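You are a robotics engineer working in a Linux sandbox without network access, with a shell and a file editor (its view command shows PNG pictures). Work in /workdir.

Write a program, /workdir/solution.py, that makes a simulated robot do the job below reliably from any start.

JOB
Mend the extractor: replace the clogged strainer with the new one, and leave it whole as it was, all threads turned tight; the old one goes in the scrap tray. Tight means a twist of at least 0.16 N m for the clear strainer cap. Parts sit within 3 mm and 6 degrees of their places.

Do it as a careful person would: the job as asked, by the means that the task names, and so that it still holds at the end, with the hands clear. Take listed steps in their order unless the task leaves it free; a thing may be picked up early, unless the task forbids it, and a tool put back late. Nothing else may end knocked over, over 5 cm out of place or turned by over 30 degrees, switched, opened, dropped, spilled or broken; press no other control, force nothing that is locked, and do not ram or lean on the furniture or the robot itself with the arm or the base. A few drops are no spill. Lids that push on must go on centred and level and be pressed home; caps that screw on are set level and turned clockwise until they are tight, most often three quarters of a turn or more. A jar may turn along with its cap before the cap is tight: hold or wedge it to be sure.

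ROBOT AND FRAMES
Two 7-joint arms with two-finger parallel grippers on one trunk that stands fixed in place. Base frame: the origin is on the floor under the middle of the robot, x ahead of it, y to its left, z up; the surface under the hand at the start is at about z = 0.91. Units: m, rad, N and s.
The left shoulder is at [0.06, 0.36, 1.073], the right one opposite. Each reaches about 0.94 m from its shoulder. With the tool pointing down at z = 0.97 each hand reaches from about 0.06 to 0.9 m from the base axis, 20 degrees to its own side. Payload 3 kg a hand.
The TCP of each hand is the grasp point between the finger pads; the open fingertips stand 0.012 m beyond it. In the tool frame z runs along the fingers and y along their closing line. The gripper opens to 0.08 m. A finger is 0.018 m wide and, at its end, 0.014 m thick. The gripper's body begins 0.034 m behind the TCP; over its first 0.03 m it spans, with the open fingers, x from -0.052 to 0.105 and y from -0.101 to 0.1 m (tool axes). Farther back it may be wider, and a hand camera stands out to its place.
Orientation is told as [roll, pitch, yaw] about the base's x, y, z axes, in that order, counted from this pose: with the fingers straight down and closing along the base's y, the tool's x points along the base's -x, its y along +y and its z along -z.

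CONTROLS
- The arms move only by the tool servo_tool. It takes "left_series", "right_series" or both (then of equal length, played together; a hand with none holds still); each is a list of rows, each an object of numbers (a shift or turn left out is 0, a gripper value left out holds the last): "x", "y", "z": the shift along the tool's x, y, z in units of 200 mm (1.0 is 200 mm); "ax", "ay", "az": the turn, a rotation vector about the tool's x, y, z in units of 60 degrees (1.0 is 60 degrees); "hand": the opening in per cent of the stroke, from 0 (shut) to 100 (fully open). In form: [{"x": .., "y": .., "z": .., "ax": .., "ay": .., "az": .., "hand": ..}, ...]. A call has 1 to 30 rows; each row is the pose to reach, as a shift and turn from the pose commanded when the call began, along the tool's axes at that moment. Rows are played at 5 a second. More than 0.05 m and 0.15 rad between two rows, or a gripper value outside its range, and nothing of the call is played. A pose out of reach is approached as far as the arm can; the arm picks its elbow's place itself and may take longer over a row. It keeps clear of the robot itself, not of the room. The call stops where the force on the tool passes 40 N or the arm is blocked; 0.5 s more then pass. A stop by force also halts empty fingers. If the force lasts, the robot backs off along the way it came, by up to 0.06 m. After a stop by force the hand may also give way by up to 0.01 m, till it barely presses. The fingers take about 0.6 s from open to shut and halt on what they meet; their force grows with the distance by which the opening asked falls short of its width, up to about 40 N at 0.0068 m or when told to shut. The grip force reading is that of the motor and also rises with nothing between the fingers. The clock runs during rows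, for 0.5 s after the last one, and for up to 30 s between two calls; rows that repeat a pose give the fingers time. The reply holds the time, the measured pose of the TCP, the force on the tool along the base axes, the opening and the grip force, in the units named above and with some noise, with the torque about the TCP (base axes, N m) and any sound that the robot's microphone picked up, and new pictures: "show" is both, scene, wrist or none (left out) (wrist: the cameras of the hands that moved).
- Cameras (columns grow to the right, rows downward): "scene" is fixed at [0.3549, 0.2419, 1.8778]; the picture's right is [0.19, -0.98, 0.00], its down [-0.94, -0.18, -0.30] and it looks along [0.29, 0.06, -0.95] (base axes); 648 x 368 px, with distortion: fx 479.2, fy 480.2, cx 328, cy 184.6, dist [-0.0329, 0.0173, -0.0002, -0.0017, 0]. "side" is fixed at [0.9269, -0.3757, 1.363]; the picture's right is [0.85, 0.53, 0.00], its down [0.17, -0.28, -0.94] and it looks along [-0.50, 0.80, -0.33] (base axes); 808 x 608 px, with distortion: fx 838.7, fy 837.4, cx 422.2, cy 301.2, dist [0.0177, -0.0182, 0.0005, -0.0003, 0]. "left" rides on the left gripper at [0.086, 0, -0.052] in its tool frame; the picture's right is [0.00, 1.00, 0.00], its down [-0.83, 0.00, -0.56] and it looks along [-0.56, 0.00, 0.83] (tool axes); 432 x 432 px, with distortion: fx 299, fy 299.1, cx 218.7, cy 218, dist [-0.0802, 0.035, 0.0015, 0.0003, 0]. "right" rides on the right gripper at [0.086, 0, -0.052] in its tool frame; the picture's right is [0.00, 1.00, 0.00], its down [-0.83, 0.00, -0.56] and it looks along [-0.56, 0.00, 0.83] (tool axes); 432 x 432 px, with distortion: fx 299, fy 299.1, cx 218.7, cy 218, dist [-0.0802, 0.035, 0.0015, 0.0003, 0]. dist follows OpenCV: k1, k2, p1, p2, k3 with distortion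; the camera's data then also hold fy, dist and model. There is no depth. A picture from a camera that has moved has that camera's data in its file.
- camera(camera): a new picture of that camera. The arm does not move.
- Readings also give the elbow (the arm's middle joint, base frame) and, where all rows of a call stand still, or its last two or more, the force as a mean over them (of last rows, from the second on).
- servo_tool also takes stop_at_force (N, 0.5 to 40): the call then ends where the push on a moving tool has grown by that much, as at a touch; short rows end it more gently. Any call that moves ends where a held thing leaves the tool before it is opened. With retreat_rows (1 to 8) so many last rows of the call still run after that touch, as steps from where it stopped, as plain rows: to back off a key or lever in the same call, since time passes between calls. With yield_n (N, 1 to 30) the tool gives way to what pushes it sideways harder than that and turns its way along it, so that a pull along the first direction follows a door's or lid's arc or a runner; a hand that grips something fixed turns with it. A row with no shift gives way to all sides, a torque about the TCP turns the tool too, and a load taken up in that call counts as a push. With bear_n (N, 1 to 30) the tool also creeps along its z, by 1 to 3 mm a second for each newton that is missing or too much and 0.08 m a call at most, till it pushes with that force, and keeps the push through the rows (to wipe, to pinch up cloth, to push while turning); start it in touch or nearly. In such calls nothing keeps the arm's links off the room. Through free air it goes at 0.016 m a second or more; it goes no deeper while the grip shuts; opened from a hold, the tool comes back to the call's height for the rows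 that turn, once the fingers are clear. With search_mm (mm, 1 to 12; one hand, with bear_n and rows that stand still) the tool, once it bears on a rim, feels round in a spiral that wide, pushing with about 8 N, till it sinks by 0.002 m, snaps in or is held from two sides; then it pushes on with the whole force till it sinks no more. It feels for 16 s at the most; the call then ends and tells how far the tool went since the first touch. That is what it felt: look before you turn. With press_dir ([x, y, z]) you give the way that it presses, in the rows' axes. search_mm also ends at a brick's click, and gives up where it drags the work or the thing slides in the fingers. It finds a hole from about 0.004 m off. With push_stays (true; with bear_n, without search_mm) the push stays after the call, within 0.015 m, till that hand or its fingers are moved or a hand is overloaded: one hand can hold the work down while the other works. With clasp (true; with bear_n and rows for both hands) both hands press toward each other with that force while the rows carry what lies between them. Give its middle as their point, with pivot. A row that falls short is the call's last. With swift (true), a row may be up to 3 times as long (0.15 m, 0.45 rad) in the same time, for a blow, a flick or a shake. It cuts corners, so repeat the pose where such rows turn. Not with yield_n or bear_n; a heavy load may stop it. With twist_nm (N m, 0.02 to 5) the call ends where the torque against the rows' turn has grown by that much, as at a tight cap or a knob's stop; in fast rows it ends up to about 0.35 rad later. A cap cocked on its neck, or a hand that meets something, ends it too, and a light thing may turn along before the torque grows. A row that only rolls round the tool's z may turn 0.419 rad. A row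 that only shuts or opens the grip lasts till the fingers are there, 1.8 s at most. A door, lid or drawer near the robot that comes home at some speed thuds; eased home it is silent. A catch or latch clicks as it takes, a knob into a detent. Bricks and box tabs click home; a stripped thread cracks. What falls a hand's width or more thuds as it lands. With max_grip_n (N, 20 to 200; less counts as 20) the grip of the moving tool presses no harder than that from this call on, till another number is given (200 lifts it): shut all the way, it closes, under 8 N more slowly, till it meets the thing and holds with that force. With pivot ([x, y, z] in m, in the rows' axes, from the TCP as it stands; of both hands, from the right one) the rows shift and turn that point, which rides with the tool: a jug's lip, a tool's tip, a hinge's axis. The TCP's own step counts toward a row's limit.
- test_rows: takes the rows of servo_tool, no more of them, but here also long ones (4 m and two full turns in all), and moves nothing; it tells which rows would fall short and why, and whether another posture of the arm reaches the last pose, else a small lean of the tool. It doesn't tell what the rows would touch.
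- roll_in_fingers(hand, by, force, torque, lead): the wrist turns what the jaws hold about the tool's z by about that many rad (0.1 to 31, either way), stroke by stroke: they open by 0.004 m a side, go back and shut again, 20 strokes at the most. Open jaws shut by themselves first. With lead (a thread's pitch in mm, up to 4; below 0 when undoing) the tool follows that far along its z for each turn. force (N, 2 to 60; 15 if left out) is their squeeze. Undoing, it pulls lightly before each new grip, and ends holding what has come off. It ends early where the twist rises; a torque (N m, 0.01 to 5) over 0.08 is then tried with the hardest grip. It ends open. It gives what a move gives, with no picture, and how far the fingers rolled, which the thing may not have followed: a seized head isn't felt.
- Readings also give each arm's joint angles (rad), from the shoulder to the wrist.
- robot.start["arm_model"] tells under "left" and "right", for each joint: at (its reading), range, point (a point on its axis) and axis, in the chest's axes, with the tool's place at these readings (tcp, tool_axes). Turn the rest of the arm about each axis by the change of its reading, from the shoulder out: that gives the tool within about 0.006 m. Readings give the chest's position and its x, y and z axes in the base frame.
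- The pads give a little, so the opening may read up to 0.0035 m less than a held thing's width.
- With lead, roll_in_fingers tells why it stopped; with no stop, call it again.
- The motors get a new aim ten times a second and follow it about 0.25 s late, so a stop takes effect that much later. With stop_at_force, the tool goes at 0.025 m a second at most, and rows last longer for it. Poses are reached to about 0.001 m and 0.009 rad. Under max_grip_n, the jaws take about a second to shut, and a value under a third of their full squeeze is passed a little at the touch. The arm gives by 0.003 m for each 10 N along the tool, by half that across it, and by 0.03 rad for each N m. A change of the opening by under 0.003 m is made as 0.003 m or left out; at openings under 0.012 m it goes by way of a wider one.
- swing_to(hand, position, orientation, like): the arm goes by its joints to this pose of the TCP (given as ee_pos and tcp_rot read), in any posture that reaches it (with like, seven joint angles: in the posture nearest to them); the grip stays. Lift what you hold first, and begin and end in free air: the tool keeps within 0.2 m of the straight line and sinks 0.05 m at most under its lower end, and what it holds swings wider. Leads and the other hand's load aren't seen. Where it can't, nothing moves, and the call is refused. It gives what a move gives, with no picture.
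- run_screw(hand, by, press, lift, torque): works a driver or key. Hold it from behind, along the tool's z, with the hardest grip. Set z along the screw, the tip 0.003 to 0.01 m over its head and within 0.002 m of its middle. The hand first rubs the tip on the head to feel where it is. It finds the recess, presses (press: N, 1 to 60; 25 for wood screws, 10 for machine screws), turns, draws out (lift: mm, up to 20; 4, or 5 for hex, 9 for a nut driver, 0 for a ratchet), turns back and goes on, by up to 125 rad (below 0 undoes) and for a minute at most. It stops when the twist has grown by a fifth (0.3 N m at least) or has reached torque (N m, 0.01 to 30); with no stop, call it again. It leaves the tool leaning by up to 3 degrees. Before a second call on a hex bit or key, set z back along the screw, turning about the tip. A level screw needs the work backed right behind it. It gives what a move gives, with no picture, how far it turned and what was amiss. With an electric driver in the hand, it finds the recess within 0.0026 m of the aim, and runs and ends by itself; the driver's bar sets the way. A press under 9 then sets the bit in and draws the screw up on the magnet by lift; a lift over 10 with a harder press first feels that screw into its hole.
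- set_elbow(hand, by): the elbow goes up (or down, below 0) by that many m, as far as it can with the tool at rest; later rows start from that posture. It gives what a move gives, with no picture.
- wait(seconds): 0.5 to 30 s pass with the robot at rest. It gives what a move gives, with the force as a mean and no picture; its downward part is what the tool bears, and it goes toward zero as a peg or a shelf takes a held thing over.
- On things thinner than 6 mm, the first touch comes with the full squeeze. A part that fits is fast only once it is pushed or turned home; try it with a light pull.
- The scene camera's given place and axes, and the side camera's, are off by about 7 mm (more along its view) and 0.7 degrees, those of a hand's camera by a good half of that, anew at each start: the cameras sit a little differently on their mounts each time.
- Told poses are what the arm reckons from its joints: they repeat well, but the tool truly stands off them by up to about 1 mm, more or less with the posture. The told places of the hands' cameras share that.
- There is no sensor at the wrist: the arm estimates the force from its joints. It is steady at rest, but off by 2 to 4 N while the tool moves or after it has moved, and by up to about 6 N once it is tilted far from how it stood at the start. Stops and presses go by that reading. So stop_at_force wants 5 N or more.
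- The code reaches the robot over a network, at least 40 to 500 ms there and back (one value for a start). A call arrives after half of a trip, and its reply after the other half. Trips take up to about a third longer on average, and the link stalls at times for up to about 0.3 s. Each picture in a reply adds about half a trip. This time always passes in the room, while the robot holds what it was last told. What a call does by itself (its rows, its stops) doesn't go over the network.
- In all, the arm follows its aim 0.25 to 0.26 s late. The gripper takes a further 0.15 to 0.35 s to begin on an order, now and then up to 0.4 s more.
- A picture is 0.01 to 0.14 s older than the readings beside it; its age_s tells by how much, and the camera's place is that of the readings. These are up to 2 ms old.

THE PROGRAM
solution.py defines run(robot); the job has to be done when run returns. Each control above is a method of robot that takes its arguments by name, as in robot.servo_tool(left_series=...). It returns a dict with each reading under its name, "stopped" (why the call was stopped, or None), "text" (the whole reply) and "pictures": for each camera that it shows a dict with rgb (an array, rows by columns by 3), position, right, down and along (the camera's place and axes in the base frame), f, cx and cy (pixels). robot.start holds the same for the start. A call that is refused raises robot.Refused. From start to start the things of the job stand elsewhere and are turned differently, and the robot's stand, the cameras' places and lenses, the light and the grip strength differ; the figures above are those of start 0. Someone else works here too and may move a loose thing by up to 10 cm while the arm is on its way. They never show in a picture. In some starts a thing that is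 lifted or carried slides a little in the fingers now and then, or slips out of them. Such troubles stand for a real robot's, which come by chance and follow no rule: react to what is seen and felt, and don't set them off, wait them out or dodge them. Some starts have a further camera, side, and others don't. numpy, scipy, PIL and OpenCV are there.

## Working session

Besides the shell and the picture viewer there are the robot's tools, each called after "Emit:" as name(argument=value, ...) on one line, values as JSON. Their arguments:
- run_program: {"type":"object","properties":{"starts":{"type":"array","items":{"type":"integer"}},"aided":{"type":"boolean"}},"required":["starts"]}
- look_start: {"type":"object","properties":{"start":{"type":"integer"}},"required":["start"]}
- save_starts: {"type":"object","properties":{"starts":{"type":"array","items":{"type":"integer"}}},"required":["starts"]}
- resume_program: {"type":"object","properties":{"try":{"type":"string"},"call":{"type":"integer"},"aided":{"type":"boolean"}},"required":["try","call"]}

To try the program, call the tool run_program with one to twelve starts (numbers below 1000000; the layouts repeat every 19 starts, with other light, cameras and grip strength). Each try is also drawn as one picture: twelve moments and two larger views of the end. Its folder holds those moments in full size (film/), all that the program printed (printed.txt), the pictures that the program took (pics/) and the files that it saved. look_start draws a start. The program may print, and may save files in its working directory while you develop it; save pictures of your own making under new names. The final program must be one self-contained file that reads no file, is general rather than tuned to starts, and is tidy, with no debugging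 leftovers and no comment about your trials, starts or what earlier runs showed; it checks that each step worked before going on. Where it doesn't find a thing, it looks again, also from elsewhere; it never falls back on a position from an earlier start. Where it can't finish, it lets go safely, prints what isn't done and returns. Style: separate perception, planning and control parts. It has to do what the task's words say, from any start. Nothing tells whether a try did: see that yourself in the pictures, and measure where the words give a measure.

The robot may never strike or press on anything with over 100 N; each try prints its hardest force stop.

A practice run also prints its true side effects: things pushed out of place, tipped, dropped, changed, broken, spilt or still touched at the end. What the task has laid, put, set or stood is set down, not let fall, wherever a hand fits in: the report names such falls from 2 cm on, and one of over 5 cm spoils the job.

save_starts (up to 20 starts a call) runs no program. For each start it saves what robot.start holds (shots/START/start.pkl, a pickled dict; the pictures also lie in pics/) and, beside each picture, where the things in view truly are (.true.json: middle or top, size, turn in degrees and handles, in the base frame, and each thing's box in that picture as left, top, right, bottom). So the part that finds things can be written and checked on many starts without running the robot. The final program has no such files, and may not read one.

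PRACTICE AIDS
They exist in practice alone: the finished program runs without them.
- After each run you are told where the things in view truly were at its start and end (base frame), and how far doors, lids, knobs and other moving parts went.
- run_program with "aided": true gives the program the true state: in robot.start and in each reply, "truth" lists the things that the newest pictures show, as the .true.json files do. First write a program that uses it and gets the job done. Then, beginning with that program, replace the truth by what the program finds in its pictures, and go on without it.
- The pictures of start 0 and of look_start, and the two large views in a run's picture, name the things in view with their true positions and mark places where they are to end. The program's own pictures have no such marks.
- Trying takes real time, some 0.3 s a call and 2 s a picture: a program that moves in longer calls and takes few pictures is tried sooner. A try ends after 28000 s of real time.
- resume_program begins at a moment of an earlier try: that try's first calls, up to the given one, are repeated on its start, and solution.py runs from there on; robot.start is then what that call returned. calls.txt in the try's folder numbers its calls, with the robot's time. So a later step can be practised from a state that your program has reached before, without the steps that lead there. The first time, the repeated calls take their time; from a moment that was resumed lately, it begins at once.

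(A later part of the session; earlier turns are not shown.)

```bash
cd /workdir; ls; wc -l src/*.py dev/trace.py; cat runs/012_start0/log.txt | head -150
```

```text
build.py
dev
mont.py
mont2.py
mt.py
pics
runs
shots
solution.py
src
start0
summ.py
v
  171 src/p0_head.py
   73 src/p1_view.py
  152 src/p2_outline.py
  122 src/p3_scene.py
  142 src/p4_find.py
   66 src/p5_calibrate.py
  257 src/p6_plan.py
   91 src/p7_arm.py
  168 src/p8_hand.py
  280 src/p9_job.py
   45 dev/trace.py
 1567 total
   0.0 find_extractor  -> Footprint(xy=array([0.6774, 0.4585]), yaw=np.float64(1.5730000000000002))  (0s)
   7.4 find_extractor  -> Footprint(xy=array([0.6815, 0.4458]), yaw=np.float64(1.6))  (0s)
  33.0 fit_near flange with cap -> S(0.86 [0.6807 0.443  1.0137] tilt 1)  (2s)
  33.0 calibrate_mount  -> [2: [ 0.0044 -0.0007 -0.0087 -0.0089 -0.0136 -0.0036] S(0.88 [0.6805 0.4427 1.0143] tilt 0)]  (5s)
  33.0 turn_extractor  -> Footprint(xy=array([0.6805, 0.4427]), yaw=np.float64(1.56))  (0s)
  46.0 find_tray  -> Footprint(xy=array([0.6069, 0.3272]), yaw=np.float64(2.8270000000000004))  (0s)
  46.0 search_part new strainer -> [3: S(0.85 [0.6855 0.1847 0.9372] tilt 0) S(0.59 [1.0112 0.2301 0.9369] tilt 0)]  (2s)
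  46.0 first_reached  -> P([0.6805 0.4427 1.0333] y1.50 p0.00) | P([0.5822 0.2228 1.2189] y0.00 p0.10) w 0.0800 F [-1.1 -0.9  0. ] Tz 0.08  (2s)
  54.4 fit_near cap -> S(0.73 [0.6805 0.4426 1.0193] tilt 0)  (0s)
  56.8 fit_near cap -> S(0.72 [0.6803 0.4424 1.0197] tilt 0)  (0s)
  66.0 fit_near cap -> S(0.68 [0.6805 0.442  1.0201] tilt 0)  (0s)
  69.9 grip cap -> None | P([0.6801 0.4426 1.0336] y1.51 p0.00) w 0.0491 F [-0.2  1.   0.3] Tz 0.18 hold 0.0002 0.0139 0.000 foot 0.0854 (5s)
0.21   72.0 cap_is_free  -> False | P([0.6801 0.4426 1.0336] y1.51 p0.00) w 0.0491 F [-1.5  0.8  0.3] Tz 0.21 hold 0.0002 0.0139 0.000 foot 0.0854 (4s)
  85.1 regrip_cap  -> None | P([0.6804 0.4414 1.0342] y-1.20 p0.01) w 0.0491 F [ 2.3 -4.4  2.1] Tz 0.08 hold 0.0000 0.0140 0.000 foot 0.0859 (13s)
0.07   92.9 cap_is_free  -> False | P([0.6798 0.4426 1.0359] y1.50 p0.00) w 0.0491 F [-1.1  3.6  2.1] Tz 0.07 hold 0.0000 0.0140 0.000 foot 0.0876 (4s)
 106.0 regrip_cap  -> None | P([0.68   0.442  1.0354] y-1.20 p0.00) w 0.0491 F [-1.9 -0.5  0.9] Tz 0.14 hold 0.0000 0.0140 0.000 foot 0.0871 (12s)
0.16  113.8 cap_is_free  -> False | P([0.6801 0.4418 1.0371] y1.50 p0.00) w 0.0491 F [ 0.  -1.4  0.7] Tz 0.16 hold 0.0000 0.0140 0.000 foot 0.0888 (4s)
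 127.1 regrip_cap  -> None | P([0.68   0.4424 1.0369] y-1.20 p0.00) w 0.0491 F [-1.1  0.1  0.1] Tz 0.05 hold 0.0000 0.0140 0.000 foot 0.0886 (13s)
0.06  134.9 cap_is_free  -> False | P([0.68   0.4416 1.0384] y1.50 p0.00) w 0.0491 F [-4.6 -4.2  1.1] Tz 0.06 hold 0.0000 0.0140 0.000 foot 0.0901 (4s)
 148.4 regrip_cap  -> None | P([0.6799 0.4423 1.0385] y-1.20 p0.00) w 0.0491 F [ 0.2 -0.3  2.3] Tz 0.13 hold 0.0000 0.0140 0.000 foot 0.0902 (13s)
 156.2 cap_is_free  -> False | P([0.6801 0.4418 1.0402] y1.50 p0.00) w 0.0491 F [-0.2 -3.7 -0.1] Tz 0.04 hold 0.0000 0.0140 0.000 foot 0.0919 (4s)
 167.1 regrip_cap  -> None | P([0.6798 0.4423 1.0404] y-1.20 p0.00) w 0.0495 F [-1.4 -1.3  3.2] Tz 0.06 hold 0.0000 0.0140 0.000 foot 0.0921 (11s)
 174.0 cap_is_free  -> True | P([0.6798 0.4422 1.0449] y1.49 p0.01) w 0.0495 F [-0.6  0.4 -0.1] Tz 0.03 hold 0.0000 0.0140 0.000 foot 0.0966 (2s)
 177.5 lift  -> None | P([0.6799 0.4421 1.0783] y1.49 p0.01) w 0.0495 F [-1.1 -1.1  0.4] Tz -0.07 hold 0.0000 0.0140 0.000 foot 0.1300 (4s)
 177.5 free_spots cap -> [8: [0.5525 0.5307] [0.7565 0.3227]]  (0s)
 177.5 first_reached  -> P([0.7565 0.3227 0.9483] y1.60 p0.00) | P([0.6799 0.4421 1.0783] y1.49 p0.01) w 0.0495 F [-1.1 -1.1  0.4] Tz -0.07 hold 0.0000 0.0140 0.000 foot 0.1300 (1s)
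 181.6 fit_held cap -> S(0.85 [0.7577 0.3245 0.9685] tilt 0)  (1s)
 181.6 check_hold  -> view | P([0.7573 0.3234 0.982 ] y1.60 p-0.00) w 0.0495 F [ 0.4 -2.9  2.4] Tz 0.17 hold 0.0000 0.0140 0.000 foot 0.0337 (1s)
 189.9   stop stopped in row 22 (left hand): the force on the tool changed by as much as was asked; the commanded pose now lies on the row's line, as far along as the tool got [] P([0.7566 0.3222 0.9479] y1.60 p0.00) [-1.3 -1.3  1.5]
 189.9 lower  -> -0.0004 | P([0.7566 0.3222 0.9479] y1.60 p0.00) w 0.0495 F [-1.3 -1.3  1.5] Tz 0.10 hold 0.0000 0.0140 0.000 foot -0.0004 (12s)
 193.1 release  -> None | P([0.7561 0.3218 1.0033] y1.60 p0.00) w 0.0737 F [-1.7 -1.   2.9] Tz 0.12  (2s)
 193.1 fit_near cap -> S(0.85 [0.7569 0.3231 0.934 ] tilt 0)  (0s)
 193.1 first_reached  -> P([0.6805 0.4427 1.0293] y0.90 p0.00) | P([0.7561 0.3218 1.0033] y1.60 p0.00) w 0.0737 F [-1.7 -1.   2.9] Tz 0.12  (1s)
 198.4 fit_near clogged strainer -> S(0.77 [0.6801 0.4424 1.0123] tilt 0)  (0s)
 200.7 fit_near clogged strainer -> S(0.65 [0.6796 0.4418 1.0122] tilt 0)  (0s)
 210.0 fit_near clogged strainer -> S(0.60 [0.6811 0.4438 1.0116] tilt 0)  (0s)
 214.2 grip clogged strainer -> None | P([0.6791 0.4419 1.0289] y0.90 p0.00) w 0.0269 F [-1.8 -2.3  2.2] Tz -0.02 hold -0.0003 0.0167 0.003 foot 0.0749 (4s)
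 217.7 lift  -> None | P([0.6792 0.4418 1.0635] y0.90 p0.00) w 0.0269 F [-0.8 -2.9  3. ] Tz 0.02 hold -0.0003 0.0167 0.003 foot 0.1095 (4s)
 220.2 fit_held clogged strainer -> S(0.68 [0.6097 0.3301 1.061 ] tilt 1)  (1s)
 220.2 check_hold  -> view | P([0.6079 0.3273 1.0788] y0.90 p0.00) w 0.0269 F [-0.8 -0.2  0.9] Tz 0.20 hold -0.0034 0.0177 -0.010 foot 0.1238 (2s)
 220.2 find_tray  -> Footprint(xy=array([0.6079, 0.3272]), yaw=np.float64(2.8270000000000004))  (0s)
 220.2 first_reached  -> P([0.6048 0.3255 0.959 ] y0.50 p-0.01) | P([0.6079 0.3273 1.0788] y0.90 p0.00) w 0.0269 F [-0.8 -0.2  0.9] Tz 0.20 hold -0.0034 0.0177 -0.010 foot 0.1238 (1s)
 224.2 fit_held clogged strainer -> S(0.65 [0.6081 0.3278 0.9746] tilt 0)  (1s)
 224.2 check_hold  -> view | P([0.6049 0.3256 0.9926] y0.50 p-0.01) w 0.0269 F [-1.9 -2.   0.7] Tz 0.10 hold -0.0034 0.0177 -0.010 foot 0.0376 (1s)
 232.4   stop stopped in row 20 (left hand): the force on the tool changed by as much as was asked; the commanded pose now lies on the row's line, as far along as the tool got [] P([0.604 0.325 0.958] y0.50 p-0.01) [-2.1  0.8  2. ]
 232.4 lower  -> -0.0010 | P([0.604 0.325 0.958] y0.50 p-0.01) w 0.0269 F [-2.1  0.8  2. ] Tz 0.12 hold -0.0034 0.0177 -0.010 foot 0.0030 (14s)
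 235.5 release  -> None | P([0.6043 0.3249 1.0132] y0.50 p-0.01) w 0.0507 F [-0.1  0.   0. ] Tz 0.02  (3s)
 235.5 fit_near clogged strainer -> S(0.81 [0.606  0.3265 0.9401] tilt 0)  (0s)
 235.5 find_tray  -> Footprint(xy=array([0.606 , 0.3273]), yaw=np.float64(2.854))  (0s)
 235.5 first_reached  -> P([0.6855 0.1848 0.9542] y0.20 p0.00) | P([0.6043 0.3249 1.0132] y0.50 p-0.01) w 0.0507 F [-0.1  0.   0. ] Tz 0.02  (1s)
 239.8 fit_near new strainer -> S(0.88 [0.6859 0.1853 0.9362] tilt 0)  (0s)
 242.3 fit_near new strainer -> S(0.85 [0.6856 0.1852 0.9362] tilt 0)  (0s)
 251.4 fit_near new strainer -> S(0.77 [0.6859 0.1851 0.9373] tilt 0)  (0s)
 255.8 grip new strainer -> None | P([0.6852 0.1851 0.9539] y0.20 p0.00) w 0.0269 F [-0.9  0.4  0.1] Tz 0.14 hold -0.0005 0.0177 -0.000 foot -0.0011 (4s)
 259.3 lift  -> None | P([0.6852 0.1852 0.9883] y0.20 p0.00) w 0.0269 F [-0.7 -2.3  1.3] Tz 0.10 hold -0.0005 0.0177 -0.000 foot 0.0333 (3s)
 263.3 fit_held new strainer -> S(0.74 [0.6813 0.4434 1.0724] tilt 1)  (1s)
 263.3 check_hold  -> view | P([0.68   0.4423 1.09  ] y0.20 p0.00) w 0.0269 F [-0.4 -0.2  1.6] Tz 0.10 hold -0.0005 0.0177 -0.000 foot 0.1350 (1s)
 263.3 fit_near flange -> S(0.88 [0.6808 0.4429 0.9884] tilt 0)  (0s)
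 266.1 fit_held new strainer -> S(0.74 [0.6822 0.4436 1.0459] tilt 1)  (1s)
 266.1 check_hold  -> view | P([0.6813 0.4432 1.0636] y0.19 p0.00) w 0.0269 F [-0.6 -2.1  0.4] Tz 0.08 hold -0.0005 0.0177 -0.000 foot 0.1086 (1s)
 274.3   stop stopped in row 21 (left hand): the force on the tool changed by as much as was asked; the commanded pose now lies on the row's line, as far along as the tool got [] P([0.6808 0.4431 1.0289] y0.20 p0.00) [-2.5 -0.5  1.8]
 274.3 lower  -> -0.0011 | P([0.6808 0.4431 1.0289] y0.20 p0.00) w 0.0269 F [-2.5 -0.5  1.8] Tz 0.23 hold -0.0005 0.0177 -0.000 foot 0.0739 (14s)
 277.4 release  -> None | P([0.6795 0.443  1.084 ] y0.20 p0.00) w 0.0511 F [-2.5 -1.4  1. ] Tz 0.08  (3s)
 277.4 fit_near flange -> S(0.75 [0.6808 0.4427 0.9892] tilt 0)  (0s)
 277.4 fit_near new strainer -> S(0.70 [0.6804 0.4437 1.0121] tilt 0)  (0s)
 277.4 first_reached  -> P([0.7569 0.3231 0.948 ] y1.60 p0.00) | P([0.6795 0.443  1.084 ] y0.20 p0.00) w 0.0511 F [-2.5 -1.4  1. ] Tz 0.08  (1s)
 283.8 fit_near cap -> S(0.85 [0.757  0.3232 0.9339] tilt 0)  (0s)
 286.2 fit_near cap -> S(0.85 [0.7568 0.3228 0.9343] tilt 0)  (0s)
 295.7 fit_near cap -> S(0.82 [0.7568 0.3228 0.9344] tilt 0)  (0s)
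 299.4 grip cap -> None | P([0.7566 0.3229 0.9487] y1.60 p-0.00) w 0.0495 F [-0.4  0.1  0.3] Tz 0.13 hold 0.0001 0.0144 -0.002 foot -0.0000 (4s)
 302.9 lift  -> None | P([0.7558 0.3226 0.9825] y1.60 p-0.00) w 0.0495 F [-1.8 -2.1  2. ] Tz 0.16 hold 0.0001 0.0144 -0.002 foot 0.0338 (4s)
 306.0 fit_held cap -> S(0.57 [0.6821 0.4435 1.0868] tilt 0)  (1s)
 306.0 check_hold  -> view | P([0.6817 0.4432 1.1012] y1.50 p-0.00) w 0.0495 F [-0.6 -1.9 -0.6] Tz 0.14 hold 0.0001 0.0144 -0.002 foot 0.1525 (2s)
 306.0 fit_near flange -> S(0.74 [0.6804 0.4425 0.9892] tilt 0)  (0s)
 309.1 fit_held cap -> S(0.57 [0.6817 0.443  1.0616] tilt 0)  (1s)
 309.1 check_hold  -> view | P([0.6807 0.443  1.0758] y1.49 p-0.00) w 0.0495 F [-0.8 -2.3  0.5] Tz 0.16 hold 0.0001 0.0144 -0.002 foot 0.1271 (1s)
 316.4   stop stopped in row 17 (left hand): the force on the tool changed by as much as was asked; the commanded pose now lies on the row's line, as far along as the tool got [] P([0.6811 0.4419 1.0493] y1.50 p-0.00) [-1.4  0.8  0.3]
 318.1   stop stopped in row 5 (left hand): the force on the tool changed by as much as was asked; the commanded pose now lies on the row's line, as far along as the tool got [] P([0.6801 0.442  1.0433] y1.50 p-0.00) [-3.4  0.8  2.5]
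 318.1 lower  -> 0.0016 | P([0.6801 0.442  1.0433] y1.50 p-0.00) w 0.0491 F [-3.4  0.8  2.5] Tz 0.14 hold 0.0001 0.0144 -0.002 foot 0.0946 (17s)
 323.8 start_thread  -> None | P([0.6803 0.4416 1.0418] y-1.20 p-0.00) w 0.0491 F [-5.9 -3.8  4.8] Tz 0.17 hold 0.0001 0.0144 -0.002 foot 0.0931 (10s)
 337.9 regrip_cap  -> None | P([0.6802 0.4426 1.0409] y1.50 p0.00) w 0.0491 F [-5.6 -2.6  2.1] Tz 0.20 hold 0.0000 0.0140 0.000 foot 0.0926 (14s)
 367.5 regrip_cap  -> None | P([0.6801 0.4426 1.0402] y1.49 p0.00) w 0.0488 F [-5.  -0.7  2.5] Tz 0.11 hold 0.0000 0.0140 0.000 foot 0.0919 (13s)
 397.4 regrip_cap  -> None | P([0.6799 0.4428 1.038 ] y1.50 p-0.00) w 0.0488 F [-3.5 -0.6  2.6] Tz -0.01 hold 0.0000 0.0140 0.000 foot 0.0897 (14s)
 427.5 regrip_cap  -> None | P([0.6793 0.4425 1.0355] y1.50 p0.00) w 0.0488 F [-5.2 -1.6  1.4] Tz 0.19 hold 0.0000 0.0140 0.000 foot 0.0872 (16s)
 439.0   stop stopped in row 17 (left hand): the torque grew by the amount asked; the commanded pose is now the measured one [] P([0.6807 0.4411 1.0344] y-0.04 p-0.00) [-0.8 -1.4  2.1]
0.34 0.34 0.37 0.32 0.40 0.41 0.41 0.39 0.36 0.39 0.41 0.37 0.47 0.49 0.45 0.86  454.0 nip_up  -> True | P([0.6806 0.4408 1.0343] y-0.25 p-0.00) w 0.0488 F [-1.9 -1.2  1.4] Tz 0.86 hold 0.0000 0.0140 0.000 foot 0.0860 (33s)
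 457.1 release  -> None | P([0.6804 0.4405 1.0895] y-0.28 p-0.00) w 0.0737 F [-1.5 -1.3  2.5] Tz 0.08  (3s)
 471.4 fit_freely cap -> S(0.68 [0.6798 0.4418 1.0195] tilt 0)  (1s)
 473.4 end 594s real
```

View /workdir/runs/012_start0/film.png

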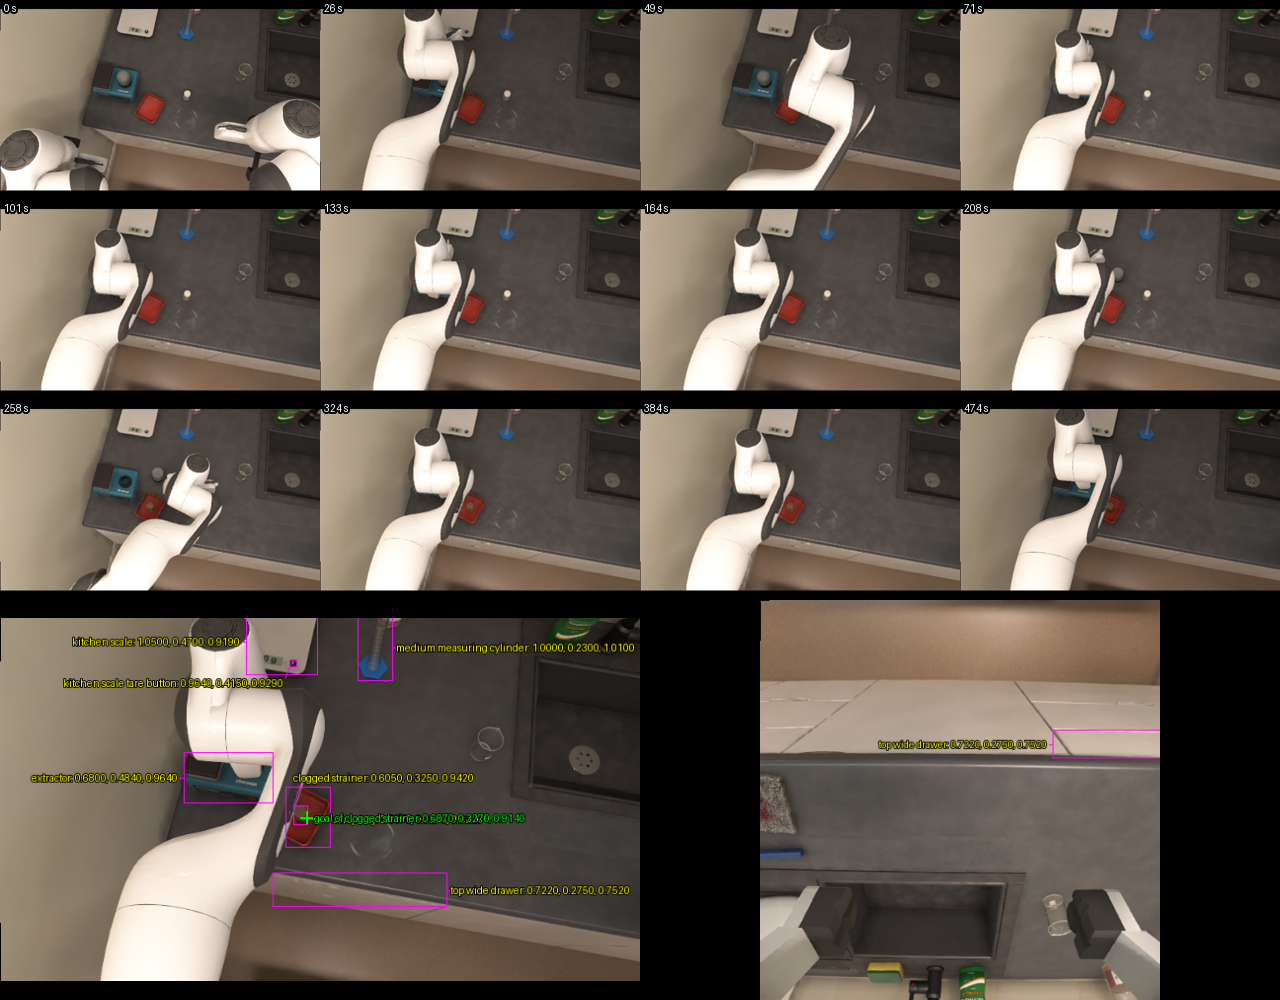

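```bash
cd /workdir; cat src/p0_head.py src/p1_view.py src/p2_outline.py
```

```text
"""Replaces the extractor's clogged strainer with the new one and screws the clear cap back on."""
from dataclasses import dataclass, field, replace
from itertools import chain, combinations, islice, product

import cv2
import numpy as np
from scipy import ndimage
from scipy.optimize import least_squares
from scipy.spatial.transform import Rotation

# ---------------------------------------------------------------------------------------------------------
# Sizes (m) and geometry
# ---------------------------------------------------------------------------------------------------------

COUNTER_HEIGHT = 0.91
DECK = 0.075                 # over the counter: the extractor's top, on which the strainer stands
CAP_SEAT = 0.085             # the rim of the tight cap
NECK_TOP = 0.101
TANK_TOP = 0.108
TRAY_FLOOR = 0.004
TRAY_RIM = 0.025
TRAY_HALF = np.array([0.055, 0.045])
BODY_MIDDLE, BODY_HALF = 0.043, np.array([0.085, 0.060])      # from the neck's axis toward the tank
TANK_MIDDLE, TANK_HALF = 0.083, np.array([0.037, 0.051])
WALL_DISTANCE = 0.168        # from the neck's axis: the extractor's far end and a little more
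THREAD_LEAD = 0.004 / (2 * np.pi)
UP = np.array([0.0, 0.0, 1.0])


def unit(vectors):
    return vectors / np.maximum(np.linalg.norm(vectors, axis=-1, keepdims=True), 1e-12)


def lattice(*ranges):
    return np.stack(np.meshgrid(*ranges, indexing="ij"), -1).reshape(-1, len(ranges))


def span(half, step):
    count = int(round(half / step))
    return np.arange(-count, count + 1) * step


def at_height(xy, height):
    return np.concatenate([xy, np.broadcast_to(np.asarray(height)[..., None], xy.shape[:-1] + (1,))], -1)


def heading(angle):
    return np.stack([np.cos(angle), np.sin(angle), np.zeros_like(angle)], -1)


def angle_between(a, b):
    return float(np.arccos(np.clip(a @ b, -1, 1)))


def wrapped(angle):
    return (angle + np.pi) % (2 * np.pi) - np.pi


@dataclass
class Footprint:
    """Where a flat-bottomed thing stands on the counter, and how it is turned."""
    xy: np.ndarray
    yaw: float

    def to_base(self, local):
        c, s = np.cos(self.yaw), np.sin(self.yaw)
        return self.xy + np.asarray(local) @ np.array([[c, s], [-s, c]])

    def to_local(self, xy):
        c, s = np.cos(self.yaw), np.sin(self.yaw)
        return (xy - self.xy) @ np.array([[c, -s], [s, c]])


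@dataclass
class Placement:
    """A round part's middle and the direction from its foot to its top."""
    centre: np.ndarray
    axis: np.ndarray

    @property
    def tilt(self):
        return angle_between(self.axis, UP)

    @property
    def azimuth(self):
        return np.arctan2(self.axis[1], self.axis[0])


@dataclass
class Pose:
    """The tool's place and orientation. At zero angles the fingers point down."""
    position: np.ndarray
    yaw: float = 0.0
    pitch: float = 0.0
    roll: float = 0.0

    @property
    def axes(self):
        return Rotation.from_euler("xyz", [self.roll, self.pitch, self.yaw]).as_matrix() * [-1, 1, -1]

    def shifted(self, shift):
        return replace(self, position=self.position + shift)

    def at_level(self, height):
        return self.shifted((height - self.position[2]) * UP)

    def to_base(self, points):
        return self.position + points @ self.axes.T

    def toward(self, goal, share):
        return Pose(*(mine + share * (other - mine) for mine, other in zip(vars(self).values(), vars(goal).values())))


@dataclass
class Hold:
    """A part's middle between the fingers, and how far its top leans toward the camera, in the tool's frame."""
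    x: float
    z: float
    lean: float

    def placement(self, pose):
        return Placement(pose.to_base([self.x, 0, self.z]), pose.axes @ [np.sin(self.lean), 0, -np.cos(self.lean)])

    def pose_for(self, centre, yaw, tilt=0.0):
        """The tool's pose that puts the part's middle there, with its top tilted toward the yaw's heading."""
        pose = Pose(np.zeros(3), yaw, wrapped(self.lean + tilt))
        return pose.shifted(centre - self.placement(pose).centre)

    @staticmethod
    def of(placement, pose):
        centre, axis = (placement.centre - pose.position) @ pose.axes, placement.axis @ pose.axes
        return Hold(centre[0], centre[2], np.arctan2(axis[0], -axis[2]))


@dataclass
class Scene:
    """What is known of the workplace."""
    counter: float = COUNTER_HEIGHT
    wall: float = np.inf             # the y that nothing may pass, left of the extractor
    extractor: Footprint = None      # origin on the neck's axis, x toward the tank
    tray: Footprint = None
    parts: dict = field(default_factory=dict)           # placements of the parts whose place is known
    last_seen: dict = field(default_factory=dict)       # points near which the other parts are looked for
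    bare: tuple = None               # bare points of the counter, and the bare radius round each

    def on_neck(self, part, foot):
        """A part upright on the neck's axis, with its foot that high over the counter."""
        return Placement(at_height(self.extractor.xy, self.counter + foot + part.height / 2), UP)

    def level(self, xy):
        """The height on which a thing would rest there."""
        local = self.extractor.to_local(xy)
        height = DECK * (np.abs(local - [BODY_MIDDLE, 0]) < BODY_HALF).all(-1)
        height = np.where((np.abs(local - [TANK_MIDDLE, 0]) < TANK_HALF).all(-1), TANK_TOP, height)
        return self.counter + np.where(self.in_tray(xy), TRAY_FLOOR, height)

    def in_tray(self, xy):
        return (np.abs(self.tray.to_local(xy)) < TRAY_HALF).all(-1)

    def off_neck(self, placement):
        return np.linalg.norm(placement.centre[:2] - self.extractor.xy)

    def lose_track(self, part):
        self.last_seen[part] = self.parts.pop(part).centre

    def move_extractor(self, footprint):
        """Takes a new place for the extractor, and for the parts in or on its neck."""
        for part, placement in self.parts.items():
            if self.off_neck(placement) < 0.01:
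                self.parts[part] = replace(placement, centre=at_height(footprint.xy, placement.centre[2]))
        self.extractor = footprint
# ---------------------------------------------------------------------------------------------------------
# Perception
# ---------------------------------------------------------------------------------------------------------

class View:
    """A picture with its camera model. `mount_error` corrects the told place of the camera."""

    def __init__(self, picture, mount_error=None):
        self.rgb = np.ascontiguousarray(picture["rgb"])
        self.usable = np.pad(np.ones(np.array(self.rgb.shape[:2]) - 4, np.uint8), 2)
        self.cache = {}
        self.focal = np.array([picture["f"], picture.get("fy", picture["f"])])
        self.middle = np.array([picture["cx"], picture["cy"]])
        self.dist = np.array(picture.get("dist", np.zeros(5)), float)
        axes = np.array([picture["right"], picture["down"], picture["along"]]).T
        self.told_axes = Rotation.from_matrix(axes).as_matrix()
        self.told_position = np.array(picture["position"], float)
        self.correct(np.zeros(6) if mount_error is None else mount_error)

    def correct(self, mount_error):
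        self.position = self.told_position + self.told_axes @ mount_error[:3]
        self.axes = self.told_axes @ Rotation.from_rotvec(mount_error[3:]).as_matrix()

    def project(self, points):
        """Pixels of points; those behind the camera land far outside the picture."""
        local = (points - self.position) @ self.axes
        depth = np.maximum(local[..., 2], 1e-3)
        x, y = np.clip(local[..., 0] / depth, -2, 2), np.clip(local[..., 1] / depth, -2, 2)
        x = np.where(local[..., 2] > 1e-3, x, 2)
        k1, k2, p1, p2, k3 = self.dist
        r2 = x * x + y * y
        radial = 1 + r2 * (k1 + r2 * (k2 + r2 * k3))
        u = x * radial + 2 * p1 * x * y + p2 * (r2 + 2 * x * x)
        v = y * radial + p1 * (r2 + 2 * y * y) + 2 * p2 * x * y
        return np.stack([u, v], -1) * self.focal + self.middle

    def rays(self, pixels):
        matrix = np.array([[self.focal[0], 0, self.middle[0]], [0, self.focal[1], self.middle[1]], [0, 0, 1]])
        flat = cv2.undistortPoints(np.array(pixels, float).reshape(-1, 1, 2), matrix, self.dist)[:, 0]
        return unit(np.c_[flat, np.ones(len(flat))] @ self.axes.T)

    def on_level(self, pixels, height):
        """Where the pixels' rays meet the level plane at that height."""
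        rays = self.rays(pixels)
        return self.position + rays * ((height - self.position[2]) / np.minimum(rays[:, 2], -1e-3))[:, None]

    def hide(self, corners):
        """Leaves out of account what lies behind the convex body with these corners."""
        cv2.fillConvexPoly(self.usable, cv2.convexHull(self.project(corners).round().astype(np.int32)), 0)

    def shows(self, pixels):
        rows, columns = self.usable.shape
        whole = (pixels + 0.5).astype(int)
        return self.usable[whole[..., 1].clip(0, rows - 1), whole[..., 0].clip(0, columns - 1)] > 0


def hand_view(picture, mount_error, pose, opening):
    """A hand camera's view without the fingers and the shade next to their pads."""
    view = View(picture, mount_error)
    corners = np.vstack([lattice([-0.010, 0.010], [-0.003, 0.017], [-0.009, 0.014]),
                         lattice([-0.013, 0.013], [0.010, 0.040], [-0.034])]) + [0, opening / 2, 0]
    for side in (1, -1):
        view.hide(pose.to_base(corners * [1, side, 1]))
    return view


def sample(image, pixels):
    """Bilinear values of an image at an array of pixels."""
    flat = pixels.reshape(-1, 2).astype(np.float32)
    padded = np.zeros((-(-len(flat) // 1024) * 1024, 2), np.float32)
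    padded[:len(flat)] = flat
    values = cv2.remap(image, padded.reshape(-1, 1024, 2), None, cv2.INTER_LINEAR, borderMode=cv2.BORDER_REPLICATE)
    return values.reshape(len(padded), -1)[:len(flat)].reshape(pixels.shape[:-1] + image.shape[2:])
@dataclass(frozen=True)
class Part:
    """A round part. Heights count from its foot. A tone tells whether an edge is brighter (+1) or darker (-1)
    on its inner or lower side, or may look either way (0)."""
    name: str
    height: float
    radius: float
    sections: tuple          # radius, from height, to height, tone
    rings: tuple = ()        # radius, height, tone, weight: lines round the wall
    discs: tuple = ()        # radius, height, tone, side: inner circles, seen from above (+1) or below (-1)
    grip_force: float = 25.0
    tint: tuple = None       # of its head: log of red over green and of green over blue

    def rest_height(self, tilt):
        """Of its middle over a level support."""
        return self.height / 2 * np.abs(np.cos(tilt)) + self.radius * np.abs(np.sin(tilt))


CAP = Part("cap", 0.050, 0.025, ((0.0253, 0.0, 0.0148, -1), (0.0250, 0.0148, 0.050, 1)),
           rings=((0.0253, 0.0148, -1, 1.0),), discs=((0.0202, 0.0485, 1, 1), (0.0202, 0.0, 0, -1)), grip_force=200.0)
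NEW = Part("new strainer", 0.056, 0.0135, ((0.0133, 0.0, 0.045, 1), (0.0136, 0.045, 0.056, 0)),
           rings=((0.0135, 0.006, 1, 0.4), (0.0135, 0.045, -1, 0.7), (0.0135, 0.056, 0, 0.4)), tint=(0.05, 0.1))
OLD = Part("clogged strainer", 0.056, 0.0135, ((0.0136, 0.0, 0.056, 0),),
           rings=((0.0135, 0.045, 0, 0.4), (0.0135, 0.056, 0, 0.3)), tint=(0.3, 0.42))
FLANGE = Part("flange", 0.010, 0.027, ((0.0269, 0.0, 0.010, -1),))
CLOSED = Part("flange with cap", 0.060, 0.027,
              ((0.0269, 0.0, 0.0100, -1), (0.0253, 0.0100, 0.0248, -1), (0.0250, 0.0248, 0.060, 1)),
              rings=((0.0253, 0.0248, -1, 1.0),), discs=((0.0202, 0.0585, 1, 1),))
COARSE, FINE = 8, 24         # points on each line or arc of an outline


def outline(part, centres, axes, eye, n):
    """Points on the edges of a part as seen from `eye`, for many poses at once.

    Gives points, their tangents, the side that counts as outside, weights and the inside's tone."""
    axis = axes[:, None]
    foot = centres[:, None] - axis * part.height / 2
    eye_height = ((eye - foot) * axis).sum(-1, keepdims=True)
    sideways = eye - foot - eye_height * axis + 1e-7
    front = unit(sideways)
    beside = np.cross(axis, front)
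    distance = np.linalg.norm(sideways, axis=-1, keepdims=True)
    steps = ((np.arange(n) + 0.5) / n).astype(centres.dtype)[None, :, None]
    pieces = []

    def add(points, tangents, outside, length, tone):
        shape = points.shape
        pieces.append((points, np.broadcast_to(tangents, shape), np.broadcast_to(outside, shape),
                       *(np.broadcast_to(values, shape[:2] + (1,))[..., 0] for values in (length / n, tone))))

    def arc(radius, height, start, end, outside, tone, weight=1.0):
        angle = start + (end - start) * steps
        radial = np.cos(angle) * front + np.sin(angle) * beside
        add(foot + height * axis + radius * radial, np.cross(axis, radial), radial if outside is None else outside,
            weight * radius * (end - start), tone)

    def limb_angle(radius):
        return np.arccos(np.minimum(radius / distance, 1))

    for radius, low, high, tone in part.sections:
        limb = limb_angle(radius)
        for side in (1, -1):
            radial = np.cos(limb) * front + side * np.sin(limb) * beside
            seen = np.minimum(distance / np.hypot(distance, eye_height - low), limb)
            add(foot + (low + (high - low) * steps) * axis + radius * radial, axis, radial, (high - low) * seen, tone)
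    for section, height, sign in ((part.sections[0], 0.0, -1), (part.sections[-1], part.height, 1)):
        limb = limb_angle(section[0])
        faces_eye = sign * (eye_height - height) > 0
        arc(section[0], height, np.where(faces_eye, limb, -limb), np.where(faces_eye, 2 * np.pi - limb, limb),
            sign * axis, np.where(faces_eye & (sign < 0), 0, section[3]))
    for radius, height, tone, weight in part.rings:
        limb = limb_angle(radius)
        arc(radius, height, -limb, limb, axis, tone, weight)
    for radius, height, tone, side in part.discs:
        seen = np.clip(side * (eye_height - height) / np.hypot(distance, eye_height - height), 0, 1)
        arc(radius, height, 0.5 * np.pi, 1.5 * np.pi, None, tone, seen)
    return [np.concatenate(values, 1) for values in zip(*pieces)]


def edges_in_view(view, part, centres, axes, n):
    """The outline in the picture: pixels, outward normals, weights and tones."""
    points, tangents, outside, weights, tones = outline(part, centres, axes, view.position, n)
    across = np.cross(points - view.position, tangents)
    across *= np.sign((across * outside).sum(-1, keepdims=True))
    return view.project(points), unit(across @ view.axes[:, :2]), weights, tones


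def gradients(view, blur):
    """Gradients of log brightness and of two colour ratios, as contrast across an edge."""
    if blur not in view.cache:
        red, green, blue = cv2.split(np.log(cv2.GaussianBlur(view.rgb.astype(np.float32), (0, 0), 0.6) + 20))
        colour = cv2.merge([(red + green + blue) / 3, 0.6 * (red - green), 0.6 * (green - blue)])
        colour = cv2.GaussianBlur(colour, (0, 0), blur)
        scale = np.hypot(blur, 1.1) * np.sqrt(2 * np.pi) / 8
        view.cache[blur] = (cv2.Sobel(colour, -1, 1, 0, scale=scale), cv2.Sobel(colour, -1, 0, 1, scale=scale))
    return view.cache[blur]


def edge_response(view, pixels, normals, tones, blur):
    """Contrast across the expected edges, and how well the picture agrees with them (0 to 1)."""
    gx, gy = (sample(image, pixels) for image in gradients(view, blur))
    across = gx * normals[..., :1] + gy * normals[..., 1:]
    bright = np.where(tones == 0, across[..., 0], np.maximum(-tones * across[..., 0], 0))
    contrast = bright ** 2 + across[..., 1] ** 2 + across[..., 2] ** 2
    agreement = contrast / ((gx * gx + gy * gy).sum(-1) + 0.05 ** 2)
    return np.sqrt(contrast), agreement ** 2


def score_poses(views, part, centres, axes, blur=1.0, n=COARSE):
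    """How much of each pose's outline the pictures show (0 to 1)."""
    scores = np.zeros(len(centres))
    for start in range(0, len(centres), 4000):
        chunk = slice(start, start + 4000)
        for view in views:
            pixels, normals, weights, tones = edges_in_view(view, part, centres[chunk], axes[chunk], n)
            agreement = edge_response(view, pixels, normals, tones, blur)[1]
            seen = weights * view.shows(pixels)
            scores[chunk] += (agreement * seen).sum(1) / np.maximum(seen.sum(1), 0.7 * weights.sum(1))
    return scores / len(views)


def measure_edges(view, part, centre, axis, reach):
    """The picture's edges within `reach` pixels of the outline: pixels, normals and weights."""
    pixels, normals, weights, tones = (one[0] for one in edges_in_view(view, part, centre[None], axis[None], FINE))
    shifts = np.arange(-reach, reach + 0.01, 0.25)
    line = pixels[:, None] + normals[:, None] * shifts[:, None]
    contrast, agreement = edge_response(view, line, normals[:, None], tones[:, None], 0.8)
    contrast = ndimage.gaussian_filter1d(contrast, 1.5, axis=1, mode="nearest")
    peak = np.zeros(contrast.shape, bool)
    peak[:, 1:-1] = (contrast[:, 1:-1] > contrast[:, :-2]) & (contrast[:, 1:-1] >= contrast[:, 2:])
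    merit = peak * agreement * np.sqrt(contrast) * np.exp(-0.5 * (shifts / (0.7 * reach)) ** 2)
    best, rows = merit.argmax(1), np.arange(len(pixels))
    weights = weights / weights.mean() * (peak * agreement)[rows, best] * view.shows(pixels)
    return line[rows, best], normals, np.sqrt(weights)


def edge_gaps(views, edges, part, centre, axis):
    """Weighted distances, in pixels, of measured edges from a pose's outline."""
    models = (view.project(outline(part, centre[None], axis[None], view.position, FINE)[0][0]) for view in views)
    return np.concatenate([weights * ((model - pixels) * normals).sum(1)
                           for model, (pixels, normals, weights) in zip(models, edges)])


def refine_pose(views, part, pose_of, sigmas):
    """Fits the outline to the pictures' edges. `pose_of` maps parameters, which have a prior of
    0 +- `sigmas`, to a centre and an axis."""
    x = np.zeros(len(sigmas))
    for reach in (5, 3, 2):
        edges = [measure_edges(view, part, *pose_of(x * sigmas), reach) for view in views]
        x = least_squares(lambda x: np.r_[edge_gaps(views, edges, part, *pose_of(x * sigmas)), x], x,
                          loss="cauchy", f_scale=0.25 * reach, max_nfev=12).x
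    return pose_of(x * sigmas)
```

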